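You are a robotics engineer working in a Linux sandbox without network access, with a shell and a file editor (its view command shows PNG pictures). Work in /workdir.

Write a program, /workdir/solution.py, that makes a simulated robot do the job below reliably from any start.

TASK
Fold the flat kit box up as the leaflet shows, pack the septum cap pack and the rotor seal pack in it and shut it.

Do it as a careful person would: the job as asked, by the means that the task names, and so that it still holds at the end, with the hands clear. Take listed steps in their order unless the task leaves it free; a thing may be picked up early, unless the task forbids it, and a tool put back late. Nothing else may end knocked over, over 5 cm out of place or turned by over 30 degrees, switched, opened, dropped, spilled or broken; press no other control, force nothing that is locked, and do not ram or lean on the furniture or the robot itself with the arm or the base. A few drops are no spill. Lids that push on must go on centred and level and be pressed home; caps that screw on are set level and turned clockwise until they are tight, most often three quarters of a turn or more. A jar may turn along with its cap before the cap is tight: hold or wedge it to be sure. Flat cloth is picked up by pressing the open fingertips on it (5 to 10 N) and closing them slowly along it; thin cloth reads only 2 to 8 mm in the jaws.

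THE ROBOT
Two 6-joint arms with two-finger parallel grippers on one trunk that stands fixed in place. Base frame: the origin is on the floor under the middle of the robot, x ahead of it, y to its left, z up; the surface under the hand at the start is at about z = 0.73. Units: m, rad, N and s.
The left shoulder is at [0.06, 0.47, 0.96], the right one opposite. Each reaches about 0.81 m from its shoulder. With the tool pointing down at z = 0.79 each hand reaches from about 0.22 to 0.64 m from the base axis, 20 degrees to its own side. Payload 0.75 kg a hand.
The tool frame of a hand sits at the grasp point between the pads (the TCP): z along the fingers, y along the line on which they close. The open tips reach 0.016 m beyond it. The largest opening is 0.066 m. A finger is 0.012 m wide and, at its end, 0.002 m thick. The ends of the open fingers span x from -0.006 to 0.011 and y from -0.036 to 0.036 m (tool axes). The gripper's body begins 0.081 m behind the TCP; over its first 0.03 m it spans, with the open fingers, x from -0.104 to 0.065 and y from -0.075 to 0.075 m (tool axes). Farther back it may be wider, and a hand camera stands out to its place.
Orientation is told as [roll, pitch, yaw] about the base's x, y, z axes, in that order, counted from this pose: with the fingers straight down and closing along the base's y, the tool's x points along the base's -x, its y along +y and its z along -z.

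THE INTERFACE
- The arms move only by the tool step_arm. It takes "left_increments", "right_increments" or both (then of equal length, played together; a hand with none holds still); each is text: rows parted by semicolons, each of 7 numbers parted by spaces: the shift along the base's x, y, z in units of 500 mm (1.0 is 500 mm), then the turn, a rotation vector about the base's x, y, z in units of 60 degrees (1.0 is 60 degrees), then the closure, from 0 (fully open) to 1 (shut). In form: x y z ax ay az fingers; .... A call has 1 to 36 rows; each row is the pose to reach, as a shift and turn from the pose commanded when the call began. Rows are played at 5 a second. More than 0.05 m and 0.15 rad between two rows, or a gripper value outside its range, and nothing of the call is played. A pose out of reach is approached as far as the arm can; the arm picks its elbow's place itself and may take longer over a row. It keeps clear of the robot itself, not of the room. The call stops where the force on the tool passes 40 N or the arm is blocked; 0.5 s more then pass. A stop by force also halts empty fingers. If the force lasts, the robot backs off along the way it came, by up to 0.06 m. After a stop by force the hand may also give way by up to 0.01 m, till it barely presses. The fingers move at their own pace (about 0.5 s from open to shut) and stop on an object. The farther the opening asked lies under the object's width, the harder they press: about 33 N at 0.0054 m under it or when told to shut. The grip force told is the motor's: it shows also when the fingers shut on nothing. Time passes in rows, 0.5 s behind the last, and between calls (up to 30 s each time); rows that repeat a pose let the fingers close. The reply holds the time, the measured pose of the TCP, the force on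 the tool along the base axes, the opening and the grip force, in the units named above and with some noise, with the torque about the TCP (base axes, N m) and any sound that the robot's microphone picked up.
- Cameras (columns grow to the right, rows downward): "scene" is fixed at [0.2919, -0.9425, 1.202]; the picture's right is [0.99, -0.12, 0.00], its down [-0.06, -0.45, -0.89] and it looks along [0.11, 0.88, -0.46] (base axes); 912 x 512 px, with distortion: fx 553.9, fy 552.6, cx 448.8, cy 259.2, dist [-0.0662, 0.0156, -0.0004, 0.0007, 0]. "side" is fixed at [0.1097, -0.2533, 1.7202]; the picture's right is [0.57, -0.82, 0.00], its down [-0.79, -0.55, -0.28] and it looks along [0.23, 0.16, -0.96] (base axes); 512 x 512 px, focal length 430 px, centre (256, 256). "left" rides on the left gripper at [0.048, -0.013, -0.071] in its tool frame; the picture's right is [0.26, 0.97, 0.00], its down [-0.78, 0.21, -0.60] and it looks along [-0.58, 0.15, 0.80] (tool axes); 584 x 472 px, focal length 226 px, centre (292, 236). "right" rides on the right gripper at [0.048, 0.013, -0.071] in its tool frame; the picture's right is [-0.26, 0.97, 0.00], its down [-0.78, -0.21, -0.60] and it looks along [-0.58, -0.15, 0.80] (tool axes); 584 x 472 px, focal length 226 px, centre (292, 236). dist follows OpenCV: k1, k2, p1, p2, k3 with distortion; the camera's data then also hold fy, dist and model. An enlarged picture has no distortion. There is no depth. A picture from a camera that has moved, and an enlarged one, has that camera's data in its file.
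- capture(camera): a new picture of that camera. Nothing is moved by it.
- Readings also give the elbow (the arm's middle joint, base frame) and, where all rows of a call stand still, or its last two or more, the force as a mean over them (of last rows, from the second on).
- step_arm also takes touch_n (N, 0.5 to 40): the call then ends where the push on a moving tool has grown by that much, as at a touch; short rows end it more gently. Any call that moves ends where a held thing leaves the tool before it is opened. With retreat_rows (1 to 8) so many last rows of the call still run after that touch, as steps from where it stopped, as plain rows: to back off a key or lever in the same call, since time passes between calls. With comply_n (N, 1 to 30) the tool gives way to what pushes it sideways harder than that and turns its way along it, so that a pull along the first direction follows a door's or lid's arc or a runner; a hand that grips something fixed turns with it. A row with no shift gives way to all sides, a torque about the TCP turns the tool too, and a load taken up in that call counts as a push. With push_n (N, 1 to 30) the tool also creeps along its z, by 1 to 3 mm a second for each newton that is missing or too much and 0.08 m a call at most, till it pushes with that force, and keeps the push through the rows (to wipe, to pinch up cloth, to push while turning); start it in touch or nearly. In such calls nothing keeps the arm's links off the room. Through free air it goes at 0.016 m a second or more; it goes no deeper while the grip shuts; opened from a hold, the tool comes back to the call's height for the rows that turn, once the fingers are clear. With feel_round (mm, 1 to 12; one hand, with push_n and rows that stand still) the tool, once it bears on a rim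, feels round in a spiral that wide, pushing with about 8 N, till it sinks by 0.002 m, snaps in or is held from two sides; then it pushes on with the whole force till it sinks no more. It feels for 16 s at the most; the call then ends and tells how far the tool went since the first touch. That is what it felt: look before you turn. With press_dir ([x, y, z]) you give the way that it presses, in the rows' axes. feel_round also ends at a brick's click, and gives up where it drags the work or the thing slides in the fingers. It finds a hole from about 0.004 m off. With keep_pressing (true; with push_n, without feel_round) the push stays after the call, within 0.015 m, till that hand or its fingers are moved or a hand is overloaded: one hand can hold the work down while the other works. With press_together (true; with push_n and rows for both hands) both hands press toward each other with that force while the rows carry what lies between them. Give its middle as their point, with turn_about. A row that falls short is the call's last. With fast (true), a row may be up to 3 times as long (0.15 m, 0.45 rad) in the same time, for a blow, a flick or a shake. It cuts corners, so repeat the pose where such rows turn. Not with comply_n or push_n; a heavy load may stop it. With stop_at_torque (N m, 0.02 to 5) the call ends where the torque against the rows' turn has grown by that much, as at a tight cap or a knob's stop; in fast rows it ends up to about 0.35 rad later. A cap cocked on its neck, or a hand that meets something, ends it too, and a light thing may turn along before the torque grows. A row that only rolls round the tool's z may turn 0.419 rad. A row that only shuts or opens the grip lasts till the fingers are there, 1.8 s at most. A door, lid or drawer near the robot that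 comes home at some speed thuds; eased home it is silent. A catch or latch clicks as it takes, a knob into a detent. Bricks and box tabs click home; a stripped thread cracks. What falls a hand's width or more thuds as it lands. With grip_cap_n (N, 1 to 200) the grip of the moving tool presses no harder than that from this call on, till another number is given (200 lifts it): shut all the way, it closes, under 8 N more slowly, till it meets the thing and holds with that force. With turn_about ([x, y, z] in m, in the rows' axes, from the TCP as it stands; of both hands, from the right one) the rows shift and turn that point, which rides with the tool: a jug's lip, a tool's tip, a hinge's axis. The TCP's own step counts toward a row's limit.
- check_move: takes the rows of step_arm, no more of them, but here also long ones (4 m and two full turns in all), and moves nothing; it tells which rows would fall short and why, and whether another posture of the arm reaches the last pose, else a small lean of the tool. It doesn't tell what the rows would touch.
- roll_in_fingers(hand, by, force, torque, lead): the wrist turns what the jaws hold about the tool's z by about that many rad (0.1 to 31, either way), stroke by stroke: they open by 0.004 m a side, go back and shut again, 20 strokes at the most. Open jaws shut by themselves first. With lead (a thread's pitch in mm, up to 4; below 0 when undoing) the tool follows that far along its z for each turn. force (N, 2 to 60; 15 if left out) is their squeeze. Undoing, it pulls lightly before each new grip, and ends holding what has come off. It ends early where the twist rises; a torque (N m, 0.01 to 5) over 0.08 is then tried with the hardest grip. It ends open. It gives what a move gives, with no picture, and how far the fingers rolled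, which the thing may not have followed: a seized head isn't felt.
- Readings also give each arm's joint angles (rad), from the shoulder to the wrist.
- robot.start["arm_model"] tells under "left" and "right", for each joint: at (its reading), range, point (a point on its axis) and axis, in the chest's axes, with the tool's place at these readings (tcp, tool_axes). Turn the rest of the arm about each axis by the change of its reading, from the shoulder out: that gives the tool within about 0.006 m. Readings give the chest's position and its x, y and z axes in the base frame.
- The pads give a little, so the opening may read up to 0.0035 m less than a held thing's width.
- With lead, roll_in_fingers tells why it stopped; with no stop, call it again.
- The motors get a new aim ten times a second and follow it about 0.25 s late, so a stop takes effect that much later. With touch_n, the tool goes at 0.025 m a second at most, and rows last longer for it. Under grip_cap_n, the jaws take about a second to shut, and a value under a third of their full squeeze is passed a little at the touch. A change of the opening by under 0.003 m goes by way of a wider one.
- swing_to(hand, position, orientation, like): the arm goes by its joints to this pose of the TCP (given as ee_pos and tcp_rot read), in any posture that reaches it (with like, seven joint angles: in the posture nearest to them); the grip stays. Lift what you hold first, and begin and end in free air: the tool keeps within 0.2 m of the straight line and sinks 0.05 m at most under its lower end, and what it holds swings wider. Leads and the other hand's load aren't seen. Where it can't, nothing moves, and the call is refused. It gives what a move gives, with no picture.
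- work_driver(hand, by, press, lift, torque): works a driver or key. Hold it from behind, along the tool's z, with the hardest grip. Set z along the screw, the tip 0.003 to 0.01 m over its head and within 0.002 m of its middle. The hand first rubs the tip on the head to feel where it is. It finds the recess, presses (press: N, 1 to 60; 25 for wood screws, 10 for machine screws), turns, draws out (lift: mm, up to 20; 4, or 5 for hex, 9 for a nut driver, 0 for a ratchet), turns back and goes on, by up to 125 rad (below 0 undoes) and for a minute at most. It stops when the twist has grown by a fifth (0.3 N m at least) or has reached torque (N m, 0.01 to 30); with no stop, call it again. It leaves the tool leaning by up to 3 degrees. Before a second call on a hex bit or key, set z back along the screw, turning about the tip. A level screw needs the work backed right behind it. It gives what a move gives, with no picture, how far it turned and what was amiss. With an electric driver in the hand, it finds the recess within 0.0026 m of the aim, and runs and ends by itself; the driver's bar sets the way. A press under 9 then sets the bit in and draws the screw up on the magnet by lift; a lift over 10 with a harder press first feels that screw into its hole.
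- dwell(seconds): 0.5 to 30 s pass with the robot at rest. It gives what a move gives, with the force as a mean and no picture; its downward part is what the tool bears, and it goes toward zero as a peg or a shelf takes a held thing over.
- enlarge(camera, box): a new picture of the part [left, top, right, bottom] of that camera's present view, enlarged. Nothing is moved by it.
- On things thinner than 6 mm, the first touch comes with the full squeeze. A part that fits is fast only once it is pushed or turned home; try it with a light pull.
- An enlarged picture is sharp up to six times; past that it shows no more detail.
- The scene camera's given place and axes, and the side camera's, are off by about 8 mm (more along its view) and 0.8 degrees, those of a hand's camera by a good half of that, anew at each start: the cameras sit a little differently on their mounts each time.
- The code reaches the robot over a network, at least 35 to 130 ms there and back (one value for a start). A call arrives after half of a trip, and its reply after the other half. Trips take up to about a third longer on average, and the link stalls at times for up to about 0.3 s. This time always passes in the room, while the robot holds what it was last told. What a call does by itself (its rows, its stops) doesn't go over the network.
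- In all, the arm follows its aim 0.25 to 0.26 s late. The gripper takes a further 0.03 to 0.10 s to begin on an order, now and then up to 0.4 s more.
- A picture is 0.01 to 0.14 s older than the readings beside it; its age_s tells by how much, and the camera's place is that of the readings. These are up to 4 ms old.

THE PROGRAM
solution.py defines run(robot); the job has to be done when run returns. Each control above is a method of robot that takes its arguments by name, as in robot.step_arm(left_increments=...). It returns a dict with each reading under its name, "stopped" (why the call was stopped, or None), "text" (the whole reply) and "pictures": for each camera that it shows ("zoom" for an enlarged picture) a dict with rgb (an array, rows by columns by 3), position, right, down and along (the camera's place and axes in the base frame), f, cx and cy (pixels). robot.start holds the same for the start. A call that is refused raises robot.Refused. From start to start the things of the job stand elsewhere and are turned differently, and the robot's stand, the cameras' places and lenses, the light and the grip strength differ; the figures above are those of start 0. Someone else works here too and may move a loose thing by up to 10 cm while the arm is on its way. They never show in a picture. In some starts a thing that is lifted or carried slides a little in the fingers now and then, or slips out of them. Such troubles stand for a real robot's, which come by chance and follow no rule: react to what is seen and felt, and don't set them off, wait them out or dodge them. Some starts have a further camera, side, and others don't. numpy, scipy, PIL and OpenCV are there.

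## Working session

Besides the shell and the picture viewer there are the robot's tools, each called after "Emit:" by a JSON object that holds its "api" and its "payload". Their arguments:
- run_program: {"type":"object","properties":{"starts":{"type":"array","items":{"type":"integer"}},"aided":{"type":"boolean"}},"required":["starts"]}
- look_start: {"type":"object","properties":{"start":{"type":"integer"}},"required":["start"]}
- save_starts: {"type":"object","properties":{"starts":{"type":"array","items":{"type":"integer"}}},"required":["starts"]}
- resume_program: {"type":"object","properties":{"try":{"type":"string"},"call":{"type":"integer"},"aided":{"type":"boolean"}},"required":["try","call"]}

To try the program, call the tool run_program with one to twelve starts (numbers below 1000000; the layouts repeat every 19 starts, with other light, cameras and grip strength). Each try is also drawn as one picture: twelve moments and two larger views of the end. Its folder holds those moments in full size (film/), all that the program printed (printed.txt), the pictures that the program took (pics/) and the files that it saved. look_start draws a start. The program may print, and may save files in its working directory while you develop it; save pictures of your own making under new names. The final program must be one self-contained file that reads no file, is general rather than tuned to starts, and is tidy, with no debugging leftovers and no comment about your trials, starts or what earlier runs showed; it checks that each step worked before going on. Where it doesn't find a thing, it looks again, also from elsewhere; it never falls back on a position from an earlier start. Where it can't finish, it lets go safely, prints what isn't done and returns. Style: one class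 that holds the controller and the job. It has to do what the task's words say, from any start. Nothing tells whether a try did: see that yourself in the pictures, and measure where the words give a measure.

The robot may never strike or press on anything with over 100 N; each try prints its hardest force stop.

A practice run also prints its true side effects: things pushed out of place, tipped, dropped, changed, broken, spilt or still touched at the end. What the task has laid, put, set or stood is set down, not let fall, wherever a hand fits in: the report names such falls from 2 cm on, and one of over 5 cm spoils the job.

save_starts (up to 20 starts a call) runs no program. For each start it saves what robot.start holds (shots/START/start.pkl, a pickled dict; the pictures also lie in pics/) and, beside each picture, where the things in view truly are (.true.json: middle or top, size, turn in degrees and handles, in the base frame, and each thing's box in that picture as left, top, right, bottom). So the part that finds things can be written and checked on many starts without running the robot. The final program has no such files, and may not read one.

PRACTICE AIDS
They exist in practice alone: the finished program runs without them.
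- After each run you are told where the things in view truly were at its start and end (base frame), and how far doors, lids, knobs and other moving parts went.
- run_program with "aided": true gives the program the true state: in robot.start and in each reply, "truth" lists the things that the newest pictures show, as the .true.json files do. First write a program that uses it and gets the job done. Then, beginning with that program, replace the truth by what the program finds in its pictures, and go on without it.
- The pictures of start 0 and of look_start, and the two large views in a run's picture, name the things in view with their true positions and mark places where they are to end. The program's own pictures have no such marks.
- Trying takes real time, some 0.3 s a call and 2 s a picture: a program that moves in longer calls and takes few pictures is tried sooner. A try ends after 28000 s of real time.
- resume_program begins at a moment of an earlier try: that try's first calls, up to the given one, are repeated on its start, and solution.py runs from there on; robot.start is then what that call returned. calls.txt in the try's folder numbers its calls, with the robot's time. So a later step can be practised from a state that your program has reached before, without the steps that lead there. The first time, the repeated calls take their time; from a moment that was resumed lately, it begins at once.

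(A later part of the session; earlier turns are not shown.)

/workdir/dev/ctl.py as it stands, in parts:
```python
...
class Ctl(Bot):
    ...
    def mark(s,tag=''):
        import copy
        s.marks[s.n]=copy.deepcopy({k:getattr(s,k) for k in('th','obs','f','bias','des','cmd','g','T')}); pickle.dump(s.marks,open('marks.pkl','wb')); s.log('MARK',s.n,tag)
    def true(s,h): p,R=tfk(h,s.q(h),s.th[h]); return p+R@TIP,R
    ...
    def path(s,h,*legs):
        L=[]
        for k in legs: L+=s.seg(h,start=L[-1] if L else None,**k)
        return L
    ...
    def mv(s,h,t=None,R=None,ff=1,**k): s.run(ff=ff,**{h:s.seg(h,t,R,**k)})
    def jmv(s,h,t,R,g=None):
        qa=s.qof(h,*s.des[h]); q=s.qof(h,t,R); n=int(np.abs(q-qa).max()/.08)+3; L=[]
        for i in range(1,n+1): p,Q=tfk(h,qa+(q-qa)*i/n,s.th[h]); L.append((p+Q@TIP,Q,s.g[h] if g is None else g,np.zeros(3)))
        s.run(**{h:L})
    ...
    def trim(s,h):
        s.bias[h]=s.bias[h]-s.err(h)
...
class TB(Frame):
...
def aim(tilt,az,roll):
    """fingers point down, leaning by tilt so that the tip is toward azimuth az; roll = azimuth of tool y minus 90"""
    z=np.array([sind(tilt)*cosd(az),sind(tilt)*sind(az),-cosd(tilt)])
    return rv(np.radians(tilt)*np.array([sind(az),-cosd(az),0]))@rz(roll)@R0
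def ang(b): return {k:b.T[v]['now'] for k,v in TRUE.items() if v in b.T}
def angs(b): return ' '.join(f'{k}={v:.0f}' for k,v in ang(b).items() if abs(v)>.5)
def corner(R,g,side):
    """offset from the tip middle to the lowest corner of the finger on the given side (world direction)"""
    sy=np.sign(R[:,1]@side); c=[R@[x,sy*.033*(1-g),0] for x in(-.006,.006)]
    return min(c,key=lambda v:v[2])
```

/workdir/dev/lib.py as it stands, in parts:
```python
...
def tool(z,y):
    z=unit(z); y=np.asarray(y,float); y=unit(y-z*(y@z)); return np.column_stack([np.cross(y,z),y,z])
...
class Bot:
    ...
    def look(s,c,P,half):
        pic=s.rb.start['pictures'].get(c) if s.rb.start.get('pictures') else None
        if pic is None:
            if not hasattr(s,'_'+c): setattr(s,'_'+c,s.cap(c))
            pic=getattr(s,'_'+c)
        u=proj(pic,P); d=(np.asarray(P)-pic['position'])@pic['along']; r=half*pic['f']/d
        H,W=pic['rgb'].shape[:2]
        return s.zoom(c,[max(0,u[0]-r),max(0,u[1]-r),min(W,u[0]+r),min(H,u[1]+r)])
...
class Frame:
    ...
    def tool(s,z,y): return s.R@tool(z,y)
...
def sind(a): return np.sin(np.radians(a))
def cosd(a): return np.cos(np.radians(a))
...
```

```bash
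cd /workdir; cat dev/ctl.py solution.py dev/mont.py
```

```text
from box import *
from scipy.optimize import least_squares
KJ=np.array([43,200,170,10.4,37,10.4]); BAND=np.array([.002,.011,.010,.004,.006,.004])
SIGC=np.r_[[.03,.012,.012,.05,.05,.05],[.004]*3,[.008]*3,[.005]*3,[.008]*2]
def tfk(h,q,th):
    p,R=fk(h,q6(q)+th[:6]); E=rv([*th[15:17],0]); return SH[h]+E@(p-SH[h])+th[12:15],E@R
def tik(h,p,R,th):
    E=rv([*th[15:17],0]); q=ik(h,SH[h]+E.T@(p-th[12:15]-SH[h]),E.T@R); return None if q is None else q-th[:6]
def campred(d,th):
    p0,Q0=fk(d['h'],d['q']);p1,Q1=tfk(d['h'],d['q'],th); cl=d['R'].T@(d['c']-d['p'])
    return np.r_[p1+Q1@(cl+th[6:9])-(p0+Q0@cl),vr(Q1@rv(th[9:12])@Q0.T)]
def sag(q):
    a=np.sin(q[1]+OFF); e=np.sin(q[1]+q[2]); return np.array([0,.018*a+.009*e,.003*e,0,0,0])
class Ctl(Bot):
    def __init__(s,robot,state=None):
        super().__init__(robot)
        s.th={h:np.zeros(17) for h in s.cmd}; s.obs={h:[] for h in s.cmd}; s.f={h:np.zeros(3) for h in s.cmd}; s.bias={h:np.zeros(6) for h in s.cmd}
        s.des={h:s.true(h) for h in s.cmd}; s.marks={}; s.base=0
        if state: s.__dict__.update(pickle.load(open(f'/workdir/runs/{state[0]}/marks.pkl','rb'))[state[1]]); s.n=state[1]
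    def mark(s,tag=''):
        import copy
        s.marks[s.n]=copy.deepcopy({k:getattr(s,k) for k in('th','obs','f','bias','des','cmd','g','T')}); pickle.dump(s.marks,open('marks.pkl','wb')); s.log('MARK',s.n,tag)
    def true(s,h): p,R=tfk(h,s.q(h),s.th[h]); return p+R@TIP,R
    def qof(s,h,t,R): return tik(h,t-R@TIP,R,s.th[h])
    def ok(s,h,t,R,m=.05):
        q=s.qof(h,t,R); return q is not None and min((q-QLO).min(),(QHI-q).min())>m and q[4]>.25 and q[2]>.4
    def swing(s,h,t,R):
        p,Q=fk(h,s.qof(h,t,R)); s.r=s.rb.swing_to(hand=h,position=list(p),orientation=list(R2rpy(Q))); s.n+=1; s.upd(s.r); s.cmd[h]=(p,Q); s.des[h]=(t,R)
    def seg(s,h,t=None,R=None,g=None,F=None,v=.15,w=.6,n=1,start=None):
        t0,Q0,g0,F0=start or (*s.des[h],s.g[h],s.f[h])
        t=t0 if t is None else np.asarray(t,float); R=Q0 if R is None else R; g=g0 if g is None else g; F=F0 if F is None else np.asarray(F,float)
        d=vr(R@Q0.T); n=int(max(n,np.ceil(np.linalg.norm(t-t0)/(v*.2)),np.ceil(np.linalg.norm(d)/(w*.2)),np.ceil(np.linalg.norm(F-F0)/6)))
        return [(t0+(t-t0)*k/n,rv(d*k/n)@Q0,g,F0+(F-F0)*k/n) for k in range(1,n+1)]
    def path(s,h,*legs):
        L=[]
        for k in legs: L+=s.seg(h,start=L[-1] if L else None,**k)
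        return L
    def run(s,ff=1,**paths):
        rows={}
        for h,L in paths.items():
            qp=s.qof(h,*s.des[h]); sg=np.zeros(6); rows[h]=[]
            for t,R,g,F in L:
                q=s.qof(h,t,R)
                if q is None or (q>QHI).any() or (q<QLO).any(): raise RuntimeError(f'unreachable {h} {t} {q}')
                sg=np.clip(sg+(q-qp)/.002,-1,1); qp=q
                qc=q+ff*BAND*sg+s.bias[h]-sag(q)
                if F.any(): qc=qc+jac(h,q,TIP)[:3].T@F/KJ
                rows[h].append((*fk(h,qc),g))
            s.des[h]=L[-1][:2]; s.f[h]=L[-1][3]
        s.play(**rows)
        if s.r['stopped']:
            for h in paths: s.des[h]=s.true(h); s.f[h]=np.zeros(3)
    def mv(s,h,t=None,R=None,ff=1,**k): s.run(ff=ff,**{h:s.seg(h,t,R,**k)})
    def jmv(s,h,t,R,g=None):
        qa=s.qof(h,*s.des[h]); q=s.qof(h,t,R); n=int(np.abs(q-qa).max()/.08)+3; L=[]
        for i in range(1,n+1): p,Q=tfk(h,qa+(q-qa)*i/n,s.th[h]); L.append((p+Q@TIP,Q,s.g[h] if g is None else g,np.zeros(3)))
        s.run(**{h:L})
    def err(s,h): return q6(s.q(h))-s.qof(h,*s.des[h])
    def trim(s,h):
        s.bias[h]=s.bias[h]-s.err(h)
    def observe(s,h,pose):
        pic=s.cap(h); p,R=s.pose(h); d=dict(h=h,q=q6(s.q(h)),p=p,R=R,c=pic['position'])
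        x0=campred(d,s.th[h]); x,A,I=fitcam(moved(pic,x0),pose,*((.004,.02) if len(s.obs[h])>3 else (.012,.07)))
        d['x']=np.r_[x0[:3]+x[:3],vr(rv(x[3:])@rv(x0[3:]))]; d['L']=np.linalg.cholesky(np.linalg.inv(np.linalg.inv(A)+np.diag([.0005**2]*3+[.002**2]*3))).T
        t=s.true(h)[0]-pic['position']; s.log('obs',h,I['ok'].sum(),((x[:3]+np.cross(x[3:],t))*1000).round(1),np.degrees(x[3:]).round(1),'qerr',(s.err(h)*1000).round())
        s.obs[h].append(d); qd=s.qof(h,*s.des[h])
        f=lambda th:np.concatenate([d['L']@(campred(d,th)-d['x']) for d in s.obs[h]]+[th/SIGC])
        s.th[h]=least_squares(f,s.th[h],x_scale=SIGC,loss='soft_l1',f_scale=2).x
        p,R=tfk(h,qd,s.th[h]); s.des[h]=(p+R@TIP,R)
class TB(Frame):
    def __init__(s,b,flat=True):
        if flat: s.pose=truepose(b.T)
        else:
            t=b.T['flat kit box']; A=np.array(b.T['left side']['pivot'])-b.T['right side']['pivot']; Bv=np.array(b.T['front wall']['pivot'])-b.T['back wall']['pivot']
            s.pose=np.array([*t['centre'][:2],np.angle(complex(*A[:2])+complex(*Bv[:2])*-1j)])
        s.o=np.array([*s.pose[:2],.73]); s.R=Z(s.pose[2])
def aim(tilt,az,roll):
    """fingers point down, leaning by tilt so that the tip is toward azimuth az; roll = azimuth of tool y minus 90"""
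    z=np.array([sind(tilt)*cosd(az),sind(tilt)*sind(az),-cosd(tilt)])
    return rv(np.radians(tilt)*np.array([sind(az),-cosd(az),0]))@rz(roll)@R0
def ang(b): return {k:b.T[v]['now'] for k,v in TRUE.items() if v in b.T}
def angs(b): return ' '.join(f'{k}={v:.0f}' for k,v in ang(b).items() if abs(v)>.5)
def corner(R,g,side):
    """offset from the tip middle to the lowest corner of the finger on the given side (world direction)"""
    sy=np.sign(R[:,1]@side); c=[R@[x,sy*.033*(1-g),0] for x in(-.006,.006)]
    return min(c,key=lambda v:v[2])
import sys; sys.path.insert(0,'/workdir/dev')
from ctl import *
def run(robot):
    b=Ctl(robot,('012_start4',37)); b.cap('side'); B=TB(b)
    def st(h,tag='',c=0): b.log(b.n,tag,h[0],B.inv(b.true(h)[0]+c).round(1),'des',B.inv(b.des[h][0]+c).round(1),'F',b.F(h),angs(b),B.inv(np.array(b.T['flat kit box']['centre'])).round()[:2])
    RL=aim(30,-65,0); b.jmv('left',B.p(0,40,40),RL); b.mv('left',B.p(0,40,3),v=.05); st('left'); b.mv('left',F=[0,0,-20]); st('left')
    R=B.tool([-sind(10),sind(28),-cosd(28)],[1,0,0]); c=corner(R,0,B.d(1,0,0))
    b.jmv('right',B.p(134,-45,40)-c,R,g=0); b.mv('right',B.p(134,-45,8)-c,v=.05); st('right','',c); b.trim('right')
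    b.mv('right',B.p(133,-45,0)-c,v=.03,F=[0,0,-2]); st('right','down',c); b.look('scene',B.p(110,-45,15),.05)
    b.mv('right',B.p(129,-45,0)-c,v=.03,F=B.d(-4,0,0)); st('right','push',c); b.look('scene',B.p(110,-45,15),.05)
    for a in (5,10,15,20,30,45):
        b.mv('right',B.p(81.5+48*cosd(a),-45,48*sind(a)-a*.1)-c,v=.03); st('right',a,c)
        if a%15==0: b.look('scene',B.p(110,-45,15),.05)
    b.mark()
    b.mv('right',B.p(150,-45,40)-c,v=.05,F=[0,0,0]); st('right','off',c);b.look('scene',B.p(110,-45,15),.05)
    b.mark()
import sys,glob,cv2,numpy as np
# usage: mont.py run pattern cols height [from to]
run=sorted(glob.glob('/workdir/runs/'+sys.argv[1]+'*'))[-1] if sys.argv[1]!='last' else sorted(glob.glob('/workdir/runs/*'))[-1]
fs=sorted(f for p in sys.argv[2].split(',') for f in glob.glob(run+'/'+(p if '/' in p else 'pics/*'+p+'*')+'.png'))
cols=int(sys.argv[3]);H=int(sys.argv[4])
if len(sys.argv)>5: fs=eval('fs['+sys.argv[5]+']')
ims=[]
for f in fs:
    im=cv2.imread(f); im=cv2.resize(im,(round(im.shape[1]*H/im.shape[0]),H),interpolation=cv2.INTER_AREA)
    cv2.putText(im,f.split('/')[-1][:-4],(4,16),0,.55,(0,0,255),2); ims.append(im)
rows=[np.hstack(ims[i:i+cols]) for i in range(0,len(ims),cols)];W=max(r.shape[1] for r in rows)
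cv2.imwrite('/workdir/tmp/a.png',np.vstack([np.pad(r,((0,0),(0,W-r.shape[1]),(0,0))) for r in rows])); print(run,len(fs))
```

View /workdir/start0/pics/000_scene.png

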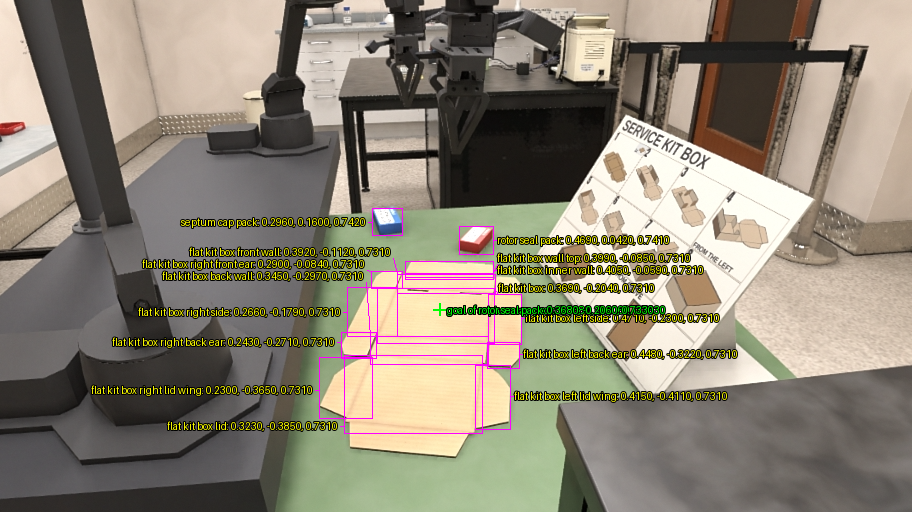

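View /workdir/runs/013_start4/film.png

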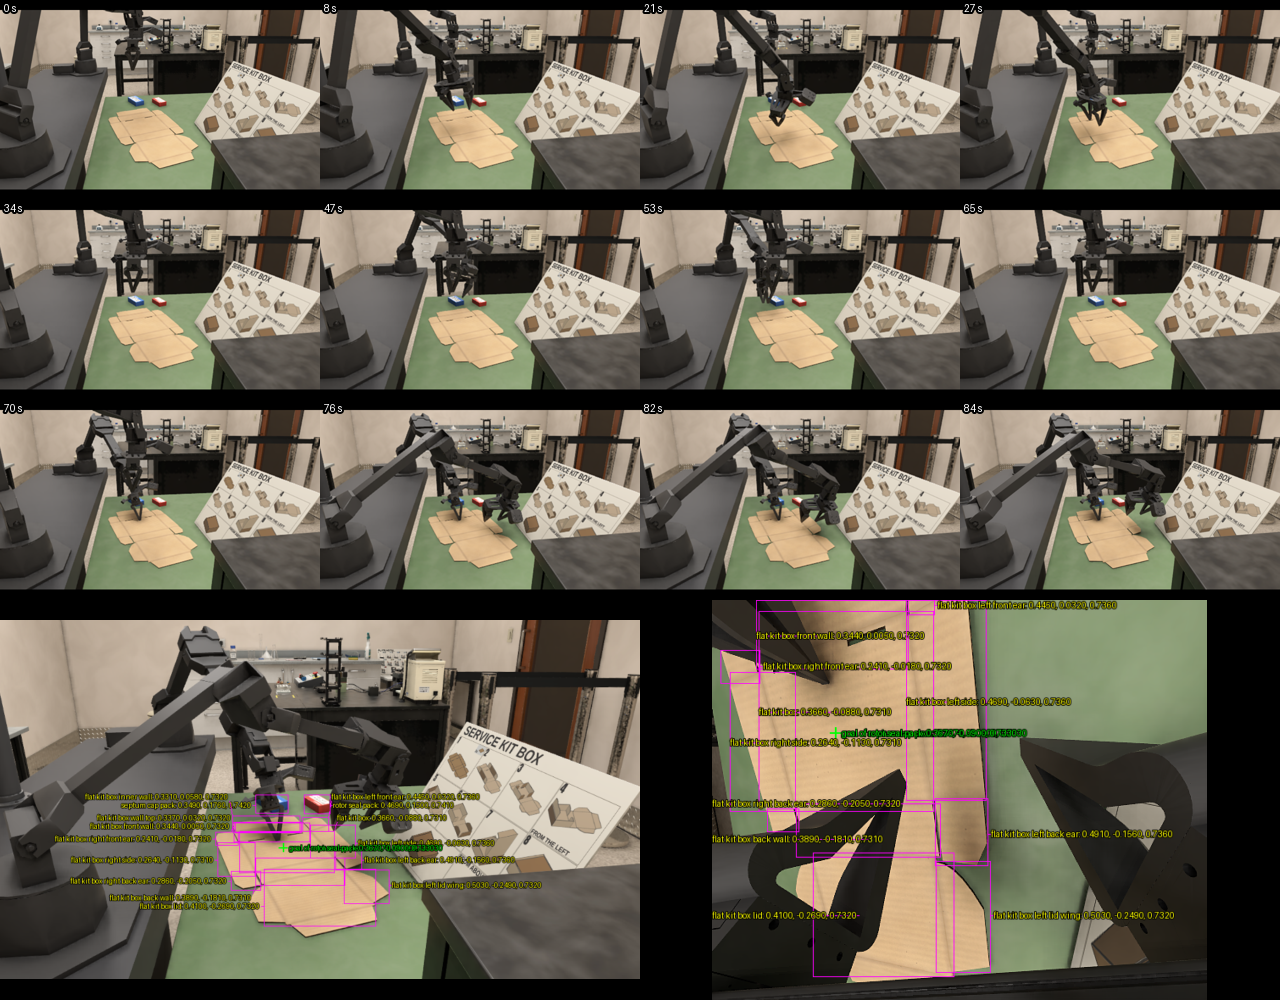

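```bash
cd /workdir; ls tmp pics | head -50; cat runs/013_start4/log.txt; python - <<'E'
import json
J=json.load(open('shots/4/pics/000_side.true.json'))
for t in (J if isinstance(J,list) else J.get('things',J)): print(t)
E
```

```text
pics:

tmp:
a.png
b.png
cal.pkl
40  l [-0.9 39.6  5.8] des [ 0. 40.  3.] F [-7.  10.4  7.5]  [-0. -1.]
41  l [-2.2 43.6  3.5] des [ 0. 40.  3.] F [ 12.8 -20.   21.1]  [-0.  2.]
43  r [136.1 -46.6  12.3] des [134. -45.   8.] F [-11.4  -6.    4.1]  [-1.  4.]
44 down r [132.  -47.6  -1.6] des [133. -45.   0.] F [ 4.8  0.8 10.9]  [-1.  4.]
47 push r [127.8 -47.1  -0.9] des [129. -45.   0.] F [22.8  8.6 -1. ]  [-1.  4.]
49 5 r [126.8 -47.1  -0.7] des [129.3 -45.    3.7] F [ 9.1  2.5 -4.4]  [-2.  5.]
50 10 r [125.5 -48.2   0.9] des [128.8 -45.    7.3] F [24.5 11.5 -8.3] side+=2 [-3.  5.]
51 15 r [124.8 -48.7   3.9] des [127.9 -45.   10.9] F [23.8 10.7 -9.2] side+=5 [-3.  5.]
53 20 r [123.5 -49.2   5.6] des [126.6 -45.   14.4] F [24.  10.4 -9. ] side+=8 [-4.  5.]
54 30 r [120.3 -50.1  11.6] des [123.1 -45.   21. ] F [26.6 11.5 -8.8] side+=16 [-5.  5.]
56 45 r [114.  -50.9  24.2] des [115.4 -45.   29.4] F [25.1  9.1 -5.4] side+=32 [-6.  5.]
MARK 57 
58 off r [146.8 -45.   37.7] des [150. -45.  40.] F [-18.8  -8.9   3.7] side+=10 [-6.  5.]
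MARK 59 
{'name': 'flat kit box', 'centre': [0.373, -0.091, 0.731], 'size': [0.163, 0.143, 0.003], 'yaw': -164.0, 'tilt': 0, 'foot_top_z': [0.73, 0.733], 'box': [201, 236, 279, 295]}
{'name': 'septum cap pack', 'centre': [0.349, 0.176, 0.742], 'size': [0.09, 0.048, 0.024], 'yaw': -64.0, 'tilt': 0, 'foot_top_z': [0.73, 0.754], 'box': [270, 141, 290, 179]}
{'name': 'flat kit box inside', 'top': [0.374, -0.093, 0.733], 'size': [0.136, 0.106], 'yaw': -164.0}
{'name': 'rotor seal pack', 'centre': [0.469, 0.15, 0.741], 'size': [0.078, 0.042, 0.022], 'yaw': 113.0, 'tilt': 0, 'foot_top_z': [0.73, 0.752], 'box': [310, 173, 329, 206]}
{'name': 'flat kit box right side', 'centre': [0.272, -0.121, 0.731], 'moves': 'turns', 'axis': [-0.28, 0.96, 0.0], 'pivot': [0.295, -0.114, 0.731], 'now': -0.0, 'shut_open': [90.0, 0.0], 'box': [183, 228, 212, 282]}
{'name': 'flat kit box front wall', 'centre': [0.346, 0.001, 0.731], 'moves': 'turns', 'axis': [0.96, 0.28, 0.0], 'pivot': [0.353, -0.023, 0.731], 'now': -0.0, 'shut_open': [90.0, 0.0], 'box': [238, 211, 283, 237]}
{'name': 'flat kit box back wall', 'centre': [0.4, -0.183, 0.731], 'moves': 'turns', 'axis': [-0.96, -0.28, 0.0], 'pivot': [0.393, -0.16, 0.731], 'now': -0.0, 'shut_open': [90.0, 0.0], 'box': [198, 283, 268, 315]}
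{'name': 'flat kit box right front ear', 'centre': [0.245, -0.027, 0.731], 'handles': [[0.242, -0.004, 0.731]], 'moves': 'turns', 'axis': [0.96, 0.28, 0.0], 'pivot': [0.252, -0.056, 0.731], 'now': -0.0, 'shut_open': [90.0, 0.0]}
{'name': 'flat kit box right back ear', 'centre': [0.298, -0.212, 0.731], 'handles': [[0.308, -0.231, 0.731]], 'moves': 'turns', 'axis': [-0.96, -0.28, 0.0], 'pivot': [0.29, -0.187, 0.731], 'now': 0.0, 'shut_open': [90.0, 0.0], 'box': [180, 278, 201, 304]}
{'name': 'flat kit box wall top', 'centre': [0.339, 0.027, 0.731], 'moves': 'turns', 'axis': [0.96, 0.28, 0.0], 'pivot': [0.34, 0.023, 0.731], 'now': -0.0, 'shut_open': [90.0, 0.0], 'box': [243, 209, 282, 218]}
{'name': 'flat kit box left side', 'centre': [0.475, -0.062, 0.731], 'moves': 'turns', 'axis': [0.28, -0.96, 0.0], 'pivot': [0.451, -0.069, 0.731], 'now': -0.0, 'shut_open': [90.0, 0.0], 'box': [269, 238, 298, 297]}
{'name': 'flat kit box inner wall', 'centre': [0.331, 0.053, 0.731], 'handles': [[0.327, 0.068, 0.731]], 'moves': 'turns', 'axis': [0.96, 0.28, 0.0], 'pivot': [0.338, 0.03, 0.731], 'now': 0.0, 'shut_open': [90.0, 0.0], 'box': [229, 188, 283, 215]}
{'name': 'flat kit box left front ear', 'centre': [0.447, 0.032, 0.731], 'handles': [[0.432, 0.051, 0.731]], 'moves': 'turns', 'axis': [0.96, 0.28, 0.0], 'pivot': [0.456, 0.004, 0.731], 'now': -0.0, 'shut_open': [90.0, 0.0], 'box': [280, 215, 300, 241]}
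{'name': 'flat kit box left back ear', 'centre': [0.501, -0.153, 0.731], 'handles': [[0.497, -0.176, 0.731]], 'moves': 'turns', 'axis': [-0.96, -0.28, 0.0], 'pivot': [0.494, -0.127, 0.731], 'now': 0.0, 'shut_open': [90.0, 0.0], 'box': [266, 294, 288, 319]}
{'name': 'flat kit box lid', 'centre': [0.425, -0.27, 0.731], 'moves': 'turns', 'axis': [-0.96, -0.28, 0.0], 'pivot': [0.407, -0.206, 0.731], 'now': 0.0, 'shut_open': [90.0, 0.0], 'box': [188, 303, 263, 370]}
{'name': 'flat kit box right lid wing', 'centre': [0.335, -0.3, 0.731], 'handles': [[0.324, -0.314, 0.731]], 'moves': 'turns', 'axis': [-0.28, 0.96, 0.0], 'pivot': [0.351, -0.292, 0.731], 'now': 0.0, 'shut_open': [90.0, 0.0], 'box': [174, 305, 199, 355]}
```

```bash
cd /workdir; cat > solution.py <<'E'
import sys; sys.path.insert(0,'/workdir/dev')
from ctl import *
def run(robot):
    b=Ctl(robot,('013_start4',57)); b.cap('side'); B=TB(b,False)
    def st(h,tag='',c=0): b.log(b.n,round(b.r['time_s'],1),tag,h[0],B.inv(b.true(h)[0]+c).round(1),'des',B.inv(b.des[h][0]+c).round(1),'F',b.F(h),angs(b),B.inv(np.array(b.T['flat kit box']['centre'])).round()[:3],b.T['flat kit box']['tilt'])
    R=b.des['right'][1]; c=corner(R,0,B.d(1,0,0))
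    def arc(a,r=44): return B.p(81.5+r*cosd(a)+2*sind(a),-45,1.5+r*sind(a)-2*cosd(a))-c
    def dw(t): b.r=robot.dwell(seconds=t); b.n+=1; b.upd(b.r)
    b.mv('right',B.p(128,-45,18)-c,v=.05,F=[0,0,0]); st('right','rel',c)
    b.mv('right',B.p(125,-45,5)-c,v=.05); st('right','under',c); b.look('scene',B.p(110,-45,15),.08)
    for top in (60,90,120,150):
        b.run(right=b.path('right',*[dict(t=arc(a,38),v=.06) for a in range(15,top+1,15)])); st('right',top,c)
        b.look('scene',B.p(90,-45,15),.08)
        b.run(right=b.path('right',*[dict(t=arc(a,38),v=.06) for a in range(top-15,14,-15)])); st('right','back',c)
        dw(3); st('right','3s',c)
    b.mark()
    dw(20); st('right','20s',c)
    top=150
    b.run(right=b.path('right',*[dict(t=arc(a,38),v=.06) for a in range(15,top+1,15)])); st('right',top,c)
    dw(20); st('right','20s',c)
    b.run(right=b.path('right',*[dict(t=arc(a,38),v=.06) for a in range(top-15,14,-15)])); st('right','back',c)
    dw(20); st('right','20s',c)
    b.mark()
E
```

```text
(no output)
```

Emit:
{"api": "resume_program", "payload": {"try": "013_start4", "call": 57, "aided": true}}

```text
start 4: the program ran to its end; ended at 180 s after 26 calls; force stops 0; side effects: kit box is still touched; picture: runs/014_start4/film.png
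truly, at the start (base frame, m): flat kit box middle [0.373, -0.091, 0.731], turned -164.0 degrees; septum cap pack middle [0.349, 0.176, 0.742], turned -64.0 degrees; flat kit box inside top [0.374, -0.093, 0.733], turned -164.0 degrees; rotor seal pack middle [0.469, 0.15, 0.741], turned 113.0 degrees; flat kit box right side middle [0.272, -0.121, 0.731], turned to -0.0 degrees (shut 90.0, open 0.0); flat kit box front wall middle [0.346, 0.001, 0.731], turned to -0.0 degrees (shut 90.0, open 0.0); flat kit box back wall middle [0.4, -0.183, 0.731], turned to -0.0 degrees (shut 90.0, open 0.0); flat kit box right front ear middle [0.245, -0.027, 0.731], turned to -0.0 degrees (shut 90.0, open 0.0); flat kit box right back ear middle [0.298, -0.212, 0.731], turned to 0.0 degrees (shut 90.0, open 0.0); flat kit box wall top middle [0.339, 0.027, 0.731], turned to -0.0 degrees (shut 90.0, open 0.0); flat kit box left side middle [0.475, -0.062, 0.731], turned to -0.0 degrees (shut 90.0, open 0.0); flat kit box inner wall middle [0.331, 0.053, 0.731], turned to 0.0 degrees (shut 90.0, open 0.0); flat kit box left front ear middle [0.447, 0.032, 0.731], turned to -0.0 degrees (shut 90.0, open 0.0); flat kit box left back ear middle [0.501, -0.153, 0.731], turned to 0.0 degrees (shut 90.0, open 0.0); flat kit box lid middle [0.425, -0.27, 0.731], turned to 0.0 degrees (shut 90.0, open 0.0); flat kit box right lid wing middle [0.335, -0.3, 0.731], turned to 0.0 degrees (shut 90.0, open 0.0)
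truly, at the end (base frame, m): flat kit box middle [0.367, -0.086, 0.731], turned -165.0 degrees; septum cap pack middle [0.349, 0.176, 0.742], turned -64.0 degrees; flat kit box inside top [0.368, -0.087, 0.733], turned -165.0 degrees; rotor seal pack middle [0.469, 0.15, 0.741], turned 113.0 degrees; flat kit box front wall middle [0.343, 0.007, 0.732], turned to 0.2 degrees (shut 90.0, open 0.0); flat kit box left back ear middle [0.494, -0.151, 0.732], turned to 0.2 degrees (shut 90.0, open 0.0); flat kit box left side middle [0.469, -0.059, 0.731], turned to 0.0 degrees (shut 90.0, open 0.0); flat kit box wall top middle [0.336, 0.033, 0.732], turned to -0.0 degrees (shut 90.0, open 0.0); flat kit box inner wall middle [0.329, 0.059, 0.732], turned to -0.0 degrees (shut 90.0, open 0.0); flat kit box back wall middle [0.392, -0.178, 0.731], turned to 0.0 degrees (shut 90.0, open 0.0); flat kit box left front ear middle [0.444, 0.036, 0.732], turned to 0.1 degrees (shut 90.0, open 0.0); flat kit box right front ear middle [0.24, -0.019, 0.732], turned to 0.1 degrees (shut 90.0, open 0.0); flat kit box right side middle [0.265, -0.113, 0.732], turned to 0.1 degrees (shut 90.0, open 0.0); flat kit box left lid wing middle [0.508, -0.244, 0.732], turned to 0.1 degrees (shut 90.0, open 0.0); flat kit box lid middle [0.415, -0.266, 0.732], turned to -0.0 degrees (shut 90.0, open 0.0); flat kit box right back ear middle [0.29, -0.205, 0.732], turned to 0.0 degrees (shut 90.0, open 0.0)
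truly, parts that move: flat kit box right side turns from 90 (shut) to 0 (open) degrees: -0 at the start, -0 to 0.1 on the way, 0.1 at the end; flat kit box front wall turns from 90 (shut) to 0 (open) degrees: -0 at the start, -0 to 0.2 on the way, 0.2 at the end; flat kit box back wall turns from 90 (shut) to 0 (open) degrees: -0 at the start, -0 to -0 on the way, 0 at the end; flat kit box right front ear turns from 90 (shut) to 0 (open) degrees: -0 at the start, -0 to 0.1 on the way, 0.1 at the end; flat kit box right back ear turns from 90 (shut) to 0 (open) degrees: 0 at the start, 0 to 0 on the way, 0 at the end; flat kit box wall top turns from 90 (shut) to 0 (open) degrees: -0 at the start, -0 to -0 on the way, -0 at the end; flat kit box left side turns from 90 (shut) to 0 (open) degrees: -0 at the start, -0 to 0.4 on the way, 0 at the end; flat kit box inner wall turns from 90 (shut) to 0 (open) degrees: 0 at the start, 0 to 0 on the way, -0 at the end
```

```bash
cd /workdir; cat $(ls -d runs/* | tail -1)/log.txt; python dev/mont.py last zoom 3 400
```

```text
59 83.6 rel r [124.1 -44.4  15.5] des [128. -45.  18.] F [-15.   -8.9   5. ]  [0. 0. 1.] 0
60 84.5 under r [122.8 -45.2   2.2] des [125. -45.   5.] F [4.3 1.2 2.8]  [0. 0. 1.] 0
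63 86.0 60 r [ 98.9 -45.5  24.9] des [102.2 -45.   33.4] F [17.2  9.  -6.4]  [0. 0. 1.] 0
65 87.2 back r [116.4 -46.2   6.3] des [118.7 -45.    9.4] F [-12.6  -7.2   4.1]  [0. 0. 1.] 0
66 90.7 3s r [118.1 -45.7   5.3] des [118.7 -45.    9.4] F [-11.9  -6.6   4.6]  [0. 1. 1.] 0
67 92.5 90 r [ 78.7 -46.5  33.2] des [ 83.5 -45.   39.5] F [14.8  7.9 -5.8]  [0. 1. 1.] 0
69 94.1 back r [116.6 -45.8   8.9] des [118.7 -45.    9.4] F [-13.8  -7.4   5.5]  [0. 1. 1.] 0
70 97.6 3s r [117.2 -45.7   9.4] des [118.7 -45.    9.4] F [-11.3  -6.6   4.4]  [0. 1. 1.] 0
71 99.8 120 r [ 60.6 -46.2  26. ] des [ 64.2 -45.   35.4] F [13.3  7.8 -7.2]  [0. 1. 1.] 0
73 101.8 back r [117.4 -45.8   6.8] des [118.7 -45.    9.4] F [-14.3  -8.5   5.1]  [0. 1. 1.] 0
74 105.3 3s r [118.1 -45.6   7. ] des [118.7 -45.    9.4] F [-11.8  -5.7   3.2]  [0. 1. 1.] 0
75 107.9 150 r [ 45.4 -44.4  17. ] des [ 49.6 -45.   22.2] F [13.5  7.8 -7. ]  [0. 1. 1.] 0
77 110.3 back r [117.6 -42.8   6.3] des [118.7 -45.    9.4] F [-14.6  -8.1   3.8]  [0. 1. 1.] 0
78 113.9 3s r [118.6 -42.5   7. ] des [118.7 -45.    9.4] F [-11.7  -7.4   2.3]  [0. 1. 1.] 0
MARK 78 
79 134.4 20s r [120.  -43.3   5.9] des [118.7 -45.    9.4] F [-3.7 -2.6  2. ]  [1. 2. 1.] 0
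80 137.0 150 r [ 44.1 -45.1  14.8] des [ 49.6 -45.   22.2] F [13.   7.1 -6.3]  [1. 2. 1.] 0
81 157.5 20s r [ 44.9 -44.9  17.8] des [ 49.6 -45.   22.2] F [ 5.   2.8 -3.8]  [-0.  2.  1.] 0
82 159.8 back r [117.6 -43.6   6.8] des [118.7 -45.    9.4] F [-13.9  -8.8   4.5]  [-0.  2.  1.] 0
83 180.4 20s r [119.4 -44.3   5.5] des [118.7 -45.    9.4] F [-5.3 -1.9  1.9]  [-0.  2.  1.] 0
MARK 83 
/workdir/runs/014_start4 6
```

```bash
cd /workdir; cat > solution.py <<'E'
import sys; sys.path.insert(0,'/workdir/dev')
from ctl import *
def run(robot):
    b=Ctl(robot,('012_start4',37)); b.cap('side'); B=TB(b)
    def st(h,tag='',c=0): b.log(b.n,round(b.r['time_s'],1),tag,h[0],B.inv(b.true(h)[0]+c).round(1),'des',B.inv(b.des[h][0]+c).round(1),'F',b.F(h),angs(b),B.inv(np.array(b.T['flat kit box']['centre'])).round()[:3],b.T['flat kit box']['tilt'])
    def dw(t): b.r=robot.dwell(seconds=t); b.n+=1; b.upd(b.r)
    RL=aim(30,-65,0); b.jmv('left',B.p(-20,50,40),RL); b.mv('left',B.p(-20,50,3),v=.05); b.mv('left',F=[0,0,-25]); st('left')
    R=B.tool([-sind(20),sind(28),-cosd(28)],[1,0,0]); c=corner(R,0,B.d(1,0,0))
    b.jmv('right',B.p(134,-45,40)-c,R,g=0); b.mv('right',B.p(134,-45,8)-c,v=.05); b.trim('right')
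    b.mv('right',B.p(133,-45,0)-c,v=.03,F=[0,0,-2]); st('right','down',c)
    b.mv('right',B.p(127,-45,0)-c,v=.03,F=B.d(-7,0,0)); st('right','push',c)
    b.run(right=b.path('right',*[dict(t=B.p(81.5+(46-a*.15)*cosd(a),-45,(46-a*.15)*sind(a))-c,v=.03) for a in (10,20,30,45,60)])); st('right','up',c)
    if ang(b)['side+']<20: return
    B=TB(b,False)
    def arc(a,r=44): return B.p(81.5+r*cosd(a)+2*sind(a),-45,1.5+r*sind(a)-2*cosd(a))-c
    b.mv('right',arc(60,38),F=[0,0,0],v=.03);st('right',60,c);b.look('scene',B.p(90,-45,15),.08)
    last=60
    for top in (60,90,120,150):
        if top>last: b.run(right=b.path('right',*[dict(t=arc(a,38),v=.06) for a in range(15,top+1,15)])); st('right',top,c); b.look('scene',B.p(90,-45,15),.08)
        b.run(right=b.path('right',*[dict(t=arc(a,38),v=.06) for a in range(top-15,14,-15)])); st('right','back',c)
        dw(3); st('right','3s',c)
    b.mark()
    dw(20); st('right','20s',c)
    top=150
    b.run(right=b.path('right',*[dict(t=arc(a,38),v=.06) for a in range(15,top+1,15)])); st('right',top,c)
    dw(20); st('right','20s',c)
    b.run(right=b.path('right',*[dict(t=arc(a,38),v=.06) for a in range(top-15,14,-15)])); st('right','back',c)
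    dw(20); st('right','20s',c)
    b.mark()
E
```

```text
(no output)
```

Emit:
{"api": "resume_program", "payload": {"try": "012_start4", "call": 37, "aided": true}}

```text
start 4: the program crashed; ended at 75 s after 5 calls; force stops 0; side effects: kit box is still touched; picture: runs/015_start4/film.png
truly, at the start (base frame, m): flat kit box middle [0.373, -0.091, 0.731], turned -164.0 degrees; septum cap pack middle [0.349, 0.176, 0.742], turned -64.0 degrees; flat kit box inside top [0.374, -0.093, 0.733], turned -164.0 degrees; rotor seal pack middle [0.469, 0.15, 0.741], turned 113.0 degrees; flat kit box right side middle [0.272, -0.121, 0.731], turned to -0.0 degrees (shut 90.0, open 0.0); flat kit box front wall middle [0.346, 0.001, 0.731], turned to -0.0 degrees (shut 90.0, open 0.0); flat kit box back wall middle [0.4, -0.183, 0.731], turned to -0.0 degrees (shut 90.0, open 0.0); flat kit box right front ear middle [0.245, -0.027, 0.731], turned to -0.0 degrees (shut 90.0, open 0.0); flat kit box right back ear middle [0.298, -0.212, 0.731], turned to 0.0 degrees (shut 90.0, open 0.0); flat kit box wall top middle [0.339, 0.027, 0.731], turned to -0.0 degrees (shut 90.0, open 0.0); flat kit box left side middle [0.475, -0.062, 0.731], turned to -0.0 degrees (shut 90.0, open 0.0); flat kit box inner wall middle [0.331, 0.053, 0.731], turned to 0.0 degrees (shut 90.0, open 0.0); flat kit box left front ear middle [0.447, 0.032, 0.731], turned to -0.0 degrees (shut 90.0, open 0.0); flat kit box left back ear middle [0.501, -0.153, 0.731], turned to 0.0 degrees (shut 90.0, open 0.0); flat kit box lid middle [0.425, -0.27, 0.731], turned to 0.0 degrees (shut 90.0, open 0.0); flat kit box right lid wing middle [0.335, -0.3, 0.731], turned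 to 0.0 degrees (shut 90.0, open 0.0)
truly, at the end (base frame, m): flat kit box middle [0.371, -0.087, 0.731], turned -164.0 degrees; septum cap pack middle [0.349, 0.176, 0.742], turned -64.0 degrees; flat kit box inside top [0.371, -0.089, 0.733], turned -164.0 degrees; rotor seal pack middle [0.469, 0.15, 0.741], turned 113.0 degrees; flat kit box front wall middle [0.344, 0.005, 0.731], turned to 0.1 degrees (shut 90.0, open 0.0); flat kit box wall top middle [0.336, 0.031, 0.732], turned to -0.0 degrees (shut 90.0, open 0.0); flat kit box left back ear middle [0.499, -0.149, 0.732], turned to 0.2 degrees (shut 90.0, open 0.0); flat kit box left side middle [0.472, -0.057, 0.732], turned to 0.1 degrees (shut 90.0, open 0.0); flat kit box inner wall middle [0.329, 0.057, 0.732], turned to -0.0 degrees (shut 90.0, open 0.0); flat kit box right front ear middle [0.242, -0.023, 0.732], turned to 0.0 degrees (shut 90.0, open 0.0); flat kit box right side middle [0.27, -0.117, 0.731], turned to 0.0 degrees (shut 90.0, open 0.0); flat kit box left front ear middle [0.445, 0.036, 0.732], turned to 0.0 degrees (shut 90.0, open 0.0); flat kit box back wall middle [0.398, -0.179, 0.731], turned to 0.0 degrees (shut 90.0, open 0.0); flat kit box left lid wing middle [0.515, -0.242, 0.732], turned to 0.0 degrees (shut 90.0, open 0.0); flat kit box right back ear middle [0.296, -0.208, 0.732], turned to 0.0 degrees (shut 90.0, open 0.0); flat kit box lid middle [0.423, -0.266, 0.732], turned to 0.0 degrees (shut 90.0, open 0.0)
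truly, parts that move: flat kit box right side turns from 90 (shut) to 0 (open) degrees: -0 at the start, -0 to -0 on the way, 0 at the end; flat kit box front wall turns from 90 (shut) to 0 (open) degrees: -0 at the start, -0 to 0.1 on the way, 0.1 at the end; flat kit box back wall turns from 90 (shut) to 0 (open) degrees: -0 at the start, -0 to -0 on the way, 0 at the end; flat kit box right front ear turns from 90 (shut) to 0 (open) degrees: -0 at the start, -0 to -0 on the way, 0 at the end; flat kit box right back ear turns from 90 (shut) to 0 (open) degrees: 0 at the start, 0 to 0 on the way, 0 at the end; flat kit box wall top turns from 90 (shut) to 0 (open) degrees: -0 at the start, -0 to -0 on the way, -0 at the end; flat kit box left side turns from 90 (shut) to 0 (open) degrees: -0 at the start, -0 to 0.1 on the way, 0.1 at the end; flat kit box inner wall turns from 90 (shut) to 0 (open) degrees: 0 at the start, 0 to 0 on the way, -0 at the end
Traceback (most recent call last):
  File "solution.py", line 9, in run
    b.jmv('right',B.p(134,-45,40)-c,R,g=0); b.mv('right',B.p(134,-45,8)-c,v=.05); b.trim('right')
                                            ~~~~^^^^^^^^^^^^^^^^^^^^^^^^^^^^^^^^
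  File "/workdir/dev/ctl.py", line 53, in mv
    def mv(s,h,t=None,R=None,ff=1,**k): s.run(ff=ff,**{h:s.seg(h,t,R,**k)})
                                        ~~~~~^^^^^^^^^^^^^^^^^^^^^^^^^^^^^^
  File "/workdir/dev/ctl.py", line 44, in run
    if q is None or (q>QHI).any() or (q<QLO).any(): raise RuntimeError(f'unreachable {h} {t} {q}')
                                                    ^^^^^^^^^^^^^^^^^^^^^^^^^^^^^^^^^^^^^^^^^^^^^^
RuntimeError: unreachable right [ 0.4843 -0.1055  0.7662] [0.5024 1.2233 0.5452 0.54   1.6304 1.6277]
```

```bash
cd /workdir; cat $(ls -d runs/* | tail -1)/log.txt; python dev/mont.py last zoom 2 400
```

```text
41 70.6  l [-21.5  54.5   3.9] des [-20.  50.   3.] F [  7.3 -13.1  28.7]  [-1.  4.  1.] 0Traceback (most recent call last):
  File "/workdir/dev/mont.py", line 11, in <module>
    rows=[np.hstack(ims[i:i+cols]) for i in range(0,len(ims),cols)];W=max(r.shape[1] for r in rows)
                                                                      ~~~^^^^^^^^^^^^^^^^^^^^^^^^^^
ValueError: max() iterable argument is empty
```

```bash
cd /workdir; sed -i 's/R=B.tool(\[-sind(20),sind(28),-cosd(28)\]/R=B.tool([-sind(10),sind(33),-cosd(33)]/' solution.py
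```

```text
(no output)
```

Emit:
{"api": "resume_program", "payload": {"try": "012_start4", "call": 37, "aided": true}}

```text
start 4: the program ran to its end; ended at 80 s after 9 calls; force stops 0; side effects: kit box is still touched; picture: runs/016_start4/film.png
truly, at the start (base frame, m): flat kit box middle [0.373, -0.091, 0.731], turned -164.0 degrees; septum cap pack middle [0.349, 0.176, 0.742], turned -64.0 degrees; flat kit box inside top [0.374, -0.093, 0.733], turned -164.0 degrees; rotor seal pack middle [0.469, 0.15, 0.741], turned 113.0 degrees; flat kit box right side middle [0.272, -0.121, 0.731], turned to -0.0 degrees (shut 90.0, open 0.0); flat kit box front wall middle [0.346, 0.001, 0.731], turned to -0.0 degrees (shut 90.0, open 0.0); flat kit box back wall middle [0.4, -0.183, 0.731], turned to -0.0 degrees (shut 90.0, open 0.0); flat kit box right front ear middle [0.245, -0.027, 0.731], turned to -0.0 degrees (shut 90.0, open 0.0); flat kit box right back ear middle [0.298, -0.212, 0.731], turned to 0.0 degrees (shut 90.0, open 0.0); flat kit box wall top middle [0.339, 0.027, 0.731], turned to -0.0 degrees (shut 90.0, open 0.0); flat kit box left side middle [0.475, -0.062, 0.731], turned to -0.0 degrees (shut 90.0, open 0.0); flat kit box inner wall middle [0.331, 0.053, 0.731], turned to 0.0 degrees (shut 90.0, open 0.0); flat kit box left front ear middle [0.447, 0.032, 0.731], turned to -0.0 degrees (shut 90.0, open 0.0); flat kit box left back ear middle [0.501, -0.153, 0.731], turned to 0.0 degrees (shut 90.0, open 0.0); flat kit box lid middle [0.425, -0.27, 0.731], turned to 0.0 degrees (shut 90.0, open 0.0); flat kit box right lid wing middle [0.335, -0.3, 0.731], turned to 0.0 degrees (shut 90.0, open 0.0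)
truly, at the end (base frame, m): flat kit box middle [0.364, -0.089, 0.731], turned -167.0 degrees; septum cap pack middle [0.349, 0.176, 0.742], turned -64.0 degrees; flat kit box inside top [0.365, -0.091, 0.733], turned -167.0 degrees; rotor seal pack middle [0.469, 0.15, 0.741], turned 113.0 degrees; flat kit box front wall middle [0.343, 0.004, 0.731], turned to 0.1 degrees (shut 90.0, open 0.0); flat kit box wall top middle [0.337, 0.031, 0.732], turned to -0.0 degrees (shut 90.0, open 0.0); flat kit box left side middle [0.468, -0.066, 0.731], turned to 0.0 degrees (shut 90.0, open 0.0); flat kit box left back ear middle [0.488, -0.159, 0.732], turned to 0.3 degrees (shut 90.0, open 0.0); flat kit box back wall middle [0.386, -0.182, 0.731], turned to 0.0 degrees (shut 90.0, open 0.0); flat kit box inner wall middle [0.331, 0.057, 0.732], turned to -0.0 degrees (shut 90.0, open 0.0); flat kit box right front ear middle [0.24, -0.017, 0.732], turned to 0.0 degrees (shut 90.0, open 0.0); flat kit box right side middle [0.261, -0.112, 0.731], turned to 0.1 degrees (shut 90.0, open 0.0); flat kit box left front ear middle [0.446, 0.029, 0.732], turned to 0.1 degrees (shut 90.0, open 0.0); flat kit box left lid wing middle [0.499, -0.253, 0.732], turned to 0.0 degrees (shut 90.0, open 0.0); flat kit box lid middle [0.406, -0.271, 0.732], turned to -0.0 degrees (shut 90.0, open 0.0); flat kit box right back ear middle [0.283, -0.205, 0.732], turned to 0.0 degrees (shut 90.0, open 0.0)
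truly, parts that move: flat kit box right side turns from 90 (shut) to 0 (open) degrees: -0 at the start, -0 to 0.1 on the way, 0.1 at the end; flat kit box front wall turns from 90 (shut) to 0 (open) degrees: -0 at the start, -0 to 0.1 on the way, 0.1 at the end; flat kit box back wall turns from 90 (shut) to 0 (open) degrees: -0 at the start, -0 to -0 on the way, 0 at the end; flat kit box right front ear turns from 90 (shut) to 0 (open) degrees: -0 at the start, -0 to -0 on the way, 0 at the end; flat kit box right back ear turns from 90 (shut) to 0 (open) degrees: 0 at the start, 0 to 0 on the way, 0 at the end; flat kit box wall top turns from 90 (shut) to 0 (open) degrees: -0 at the start, -0 to -0 on the way, -0 at the end; flat kit box left side turns from 90 (shut) to 0 (open) degrees: -0 at the start, -0 to 0.2 on the way, 0 at the end; flat kit box inner wall turns from 90 (shut) to 0 (open) degrees: 0 at the start, 0 to 0 on the way, -0 at the end
```

```bash
cd /workdir; cat $(ls -d runs/* | tail -1)/log.txt; python dev/mont.py last zoom 2 400
```

```text
41 70.6  l [-20.4  54.3   4.3] des [-20.  50.   3.] F [ 12.1 -19.5  27.9]  [-1.  4.  1.] 0
44 76.7 down r [131.3 -47.8  -1.4] des [133. -45.   0.] F [-11.5  -6.5  10.7]  [-1.  5.  1.] 0
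45 77.6 push r [123.9 -48.3  -0.5] des [127. -45.   0.] F [25.8  9.2 -3.3]  [-4.  5.  1.] 0
46 80.2 up r [ 75.  -31.8  19.2] des [100. -45.  32.] F [16.5  9.5 -7.4]  [-8.  5.  1.] 0Traceback (most recent call last):
  File "/workdir/dev/mont.py", line 11, in <module>
    rows=[np.hstack(ims[i:i+cols]) for i in range(0,len(ims),cols)];W=max(r.shape[1] for r in rows)
                                                                      ~~~^^^^^^^^^^^^^^^^^^^^^^^^^^
ValueError: max() iterable argument is empty
```

```bash
cd /workdir; cat >> dev/ctl.py <<'E'
def st(b,B,h,tag='',c=0):
    t=b.T['flat kit box']
    b.log(b.n,round(b.r['time_s'],1),tag,h[0],B.inv(b.true(h)[0]+c).round(1),'des',B.inv(b.des[h][0]+c).round(1),'dR',np.degrees(B.R.T@vr(b.true(h)[1]@b.des[h][1].T)).round(1),'F',b.F(h).round(),'w',round(b.r[h+'_gripper_width']*1000,1),round(b.r[h+'_grip_force']),angs(b),B.inv(np.array(t['centre'])).round()[:3],t['tilt'])
def dw(b,t): b.r=b.rb.dwell(seconds=t); b.n+=1; b.upd(b.r)
def G(w): return float(np.clip(1-w/66,0,1))
E
cat > solution.py <<'E'
import sys; sys.path.insert(0,'/workdir/dev')
from ctl import *
def run(robot):
    b=Ctl(robot,('012_start4',37)); b.cap('side'); B=TB(b); h='right'; s=-1
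    def pose(x,z,rho,w,**k):
        # inner finger pad at (x,z); outer finger raised by rho
        y=np.array([s*cosd(rho),0,sind(rho)]); R=B.tool([s*sind(rho),0,-cosd(rho)],y*s)
        return dict(t=B.p(*(np.array([s*x,-10,z])+y*w/2)),R=R,g=G(w),**k)
    k=pose(66,40,-3,66); b.jmv(h,k['t'],k['R'],g=0); b.mv(h,**pose(66,10,-3,66,v=.05)); st(b,B,h); b.trim(h)
    b.mv(h,**pose(66,3,-3,66,v=.03,F=[0,0,-14])); st(b,B,h,'down'); b.look('scene',B.p(-100,0,15),.07)
    b.mv(h,**pose(68,3,-2,60,n=2)); st(b,B,h,'close'); b.look('scene',B.p(-100,0,15),.07)
    for rho,w in((2,58),(6,56),(10,55),(16,53),(22,52),(30,50)):
        b.mv(h,**pose(68+(60-w)/2,3,rho,w,n=2)); st(b,B,h,rho)
        if rho in(10,30): b.look('scene',B.p(-100,0,15),.07)
    b.mark()
E
```

```text
(no output)
```

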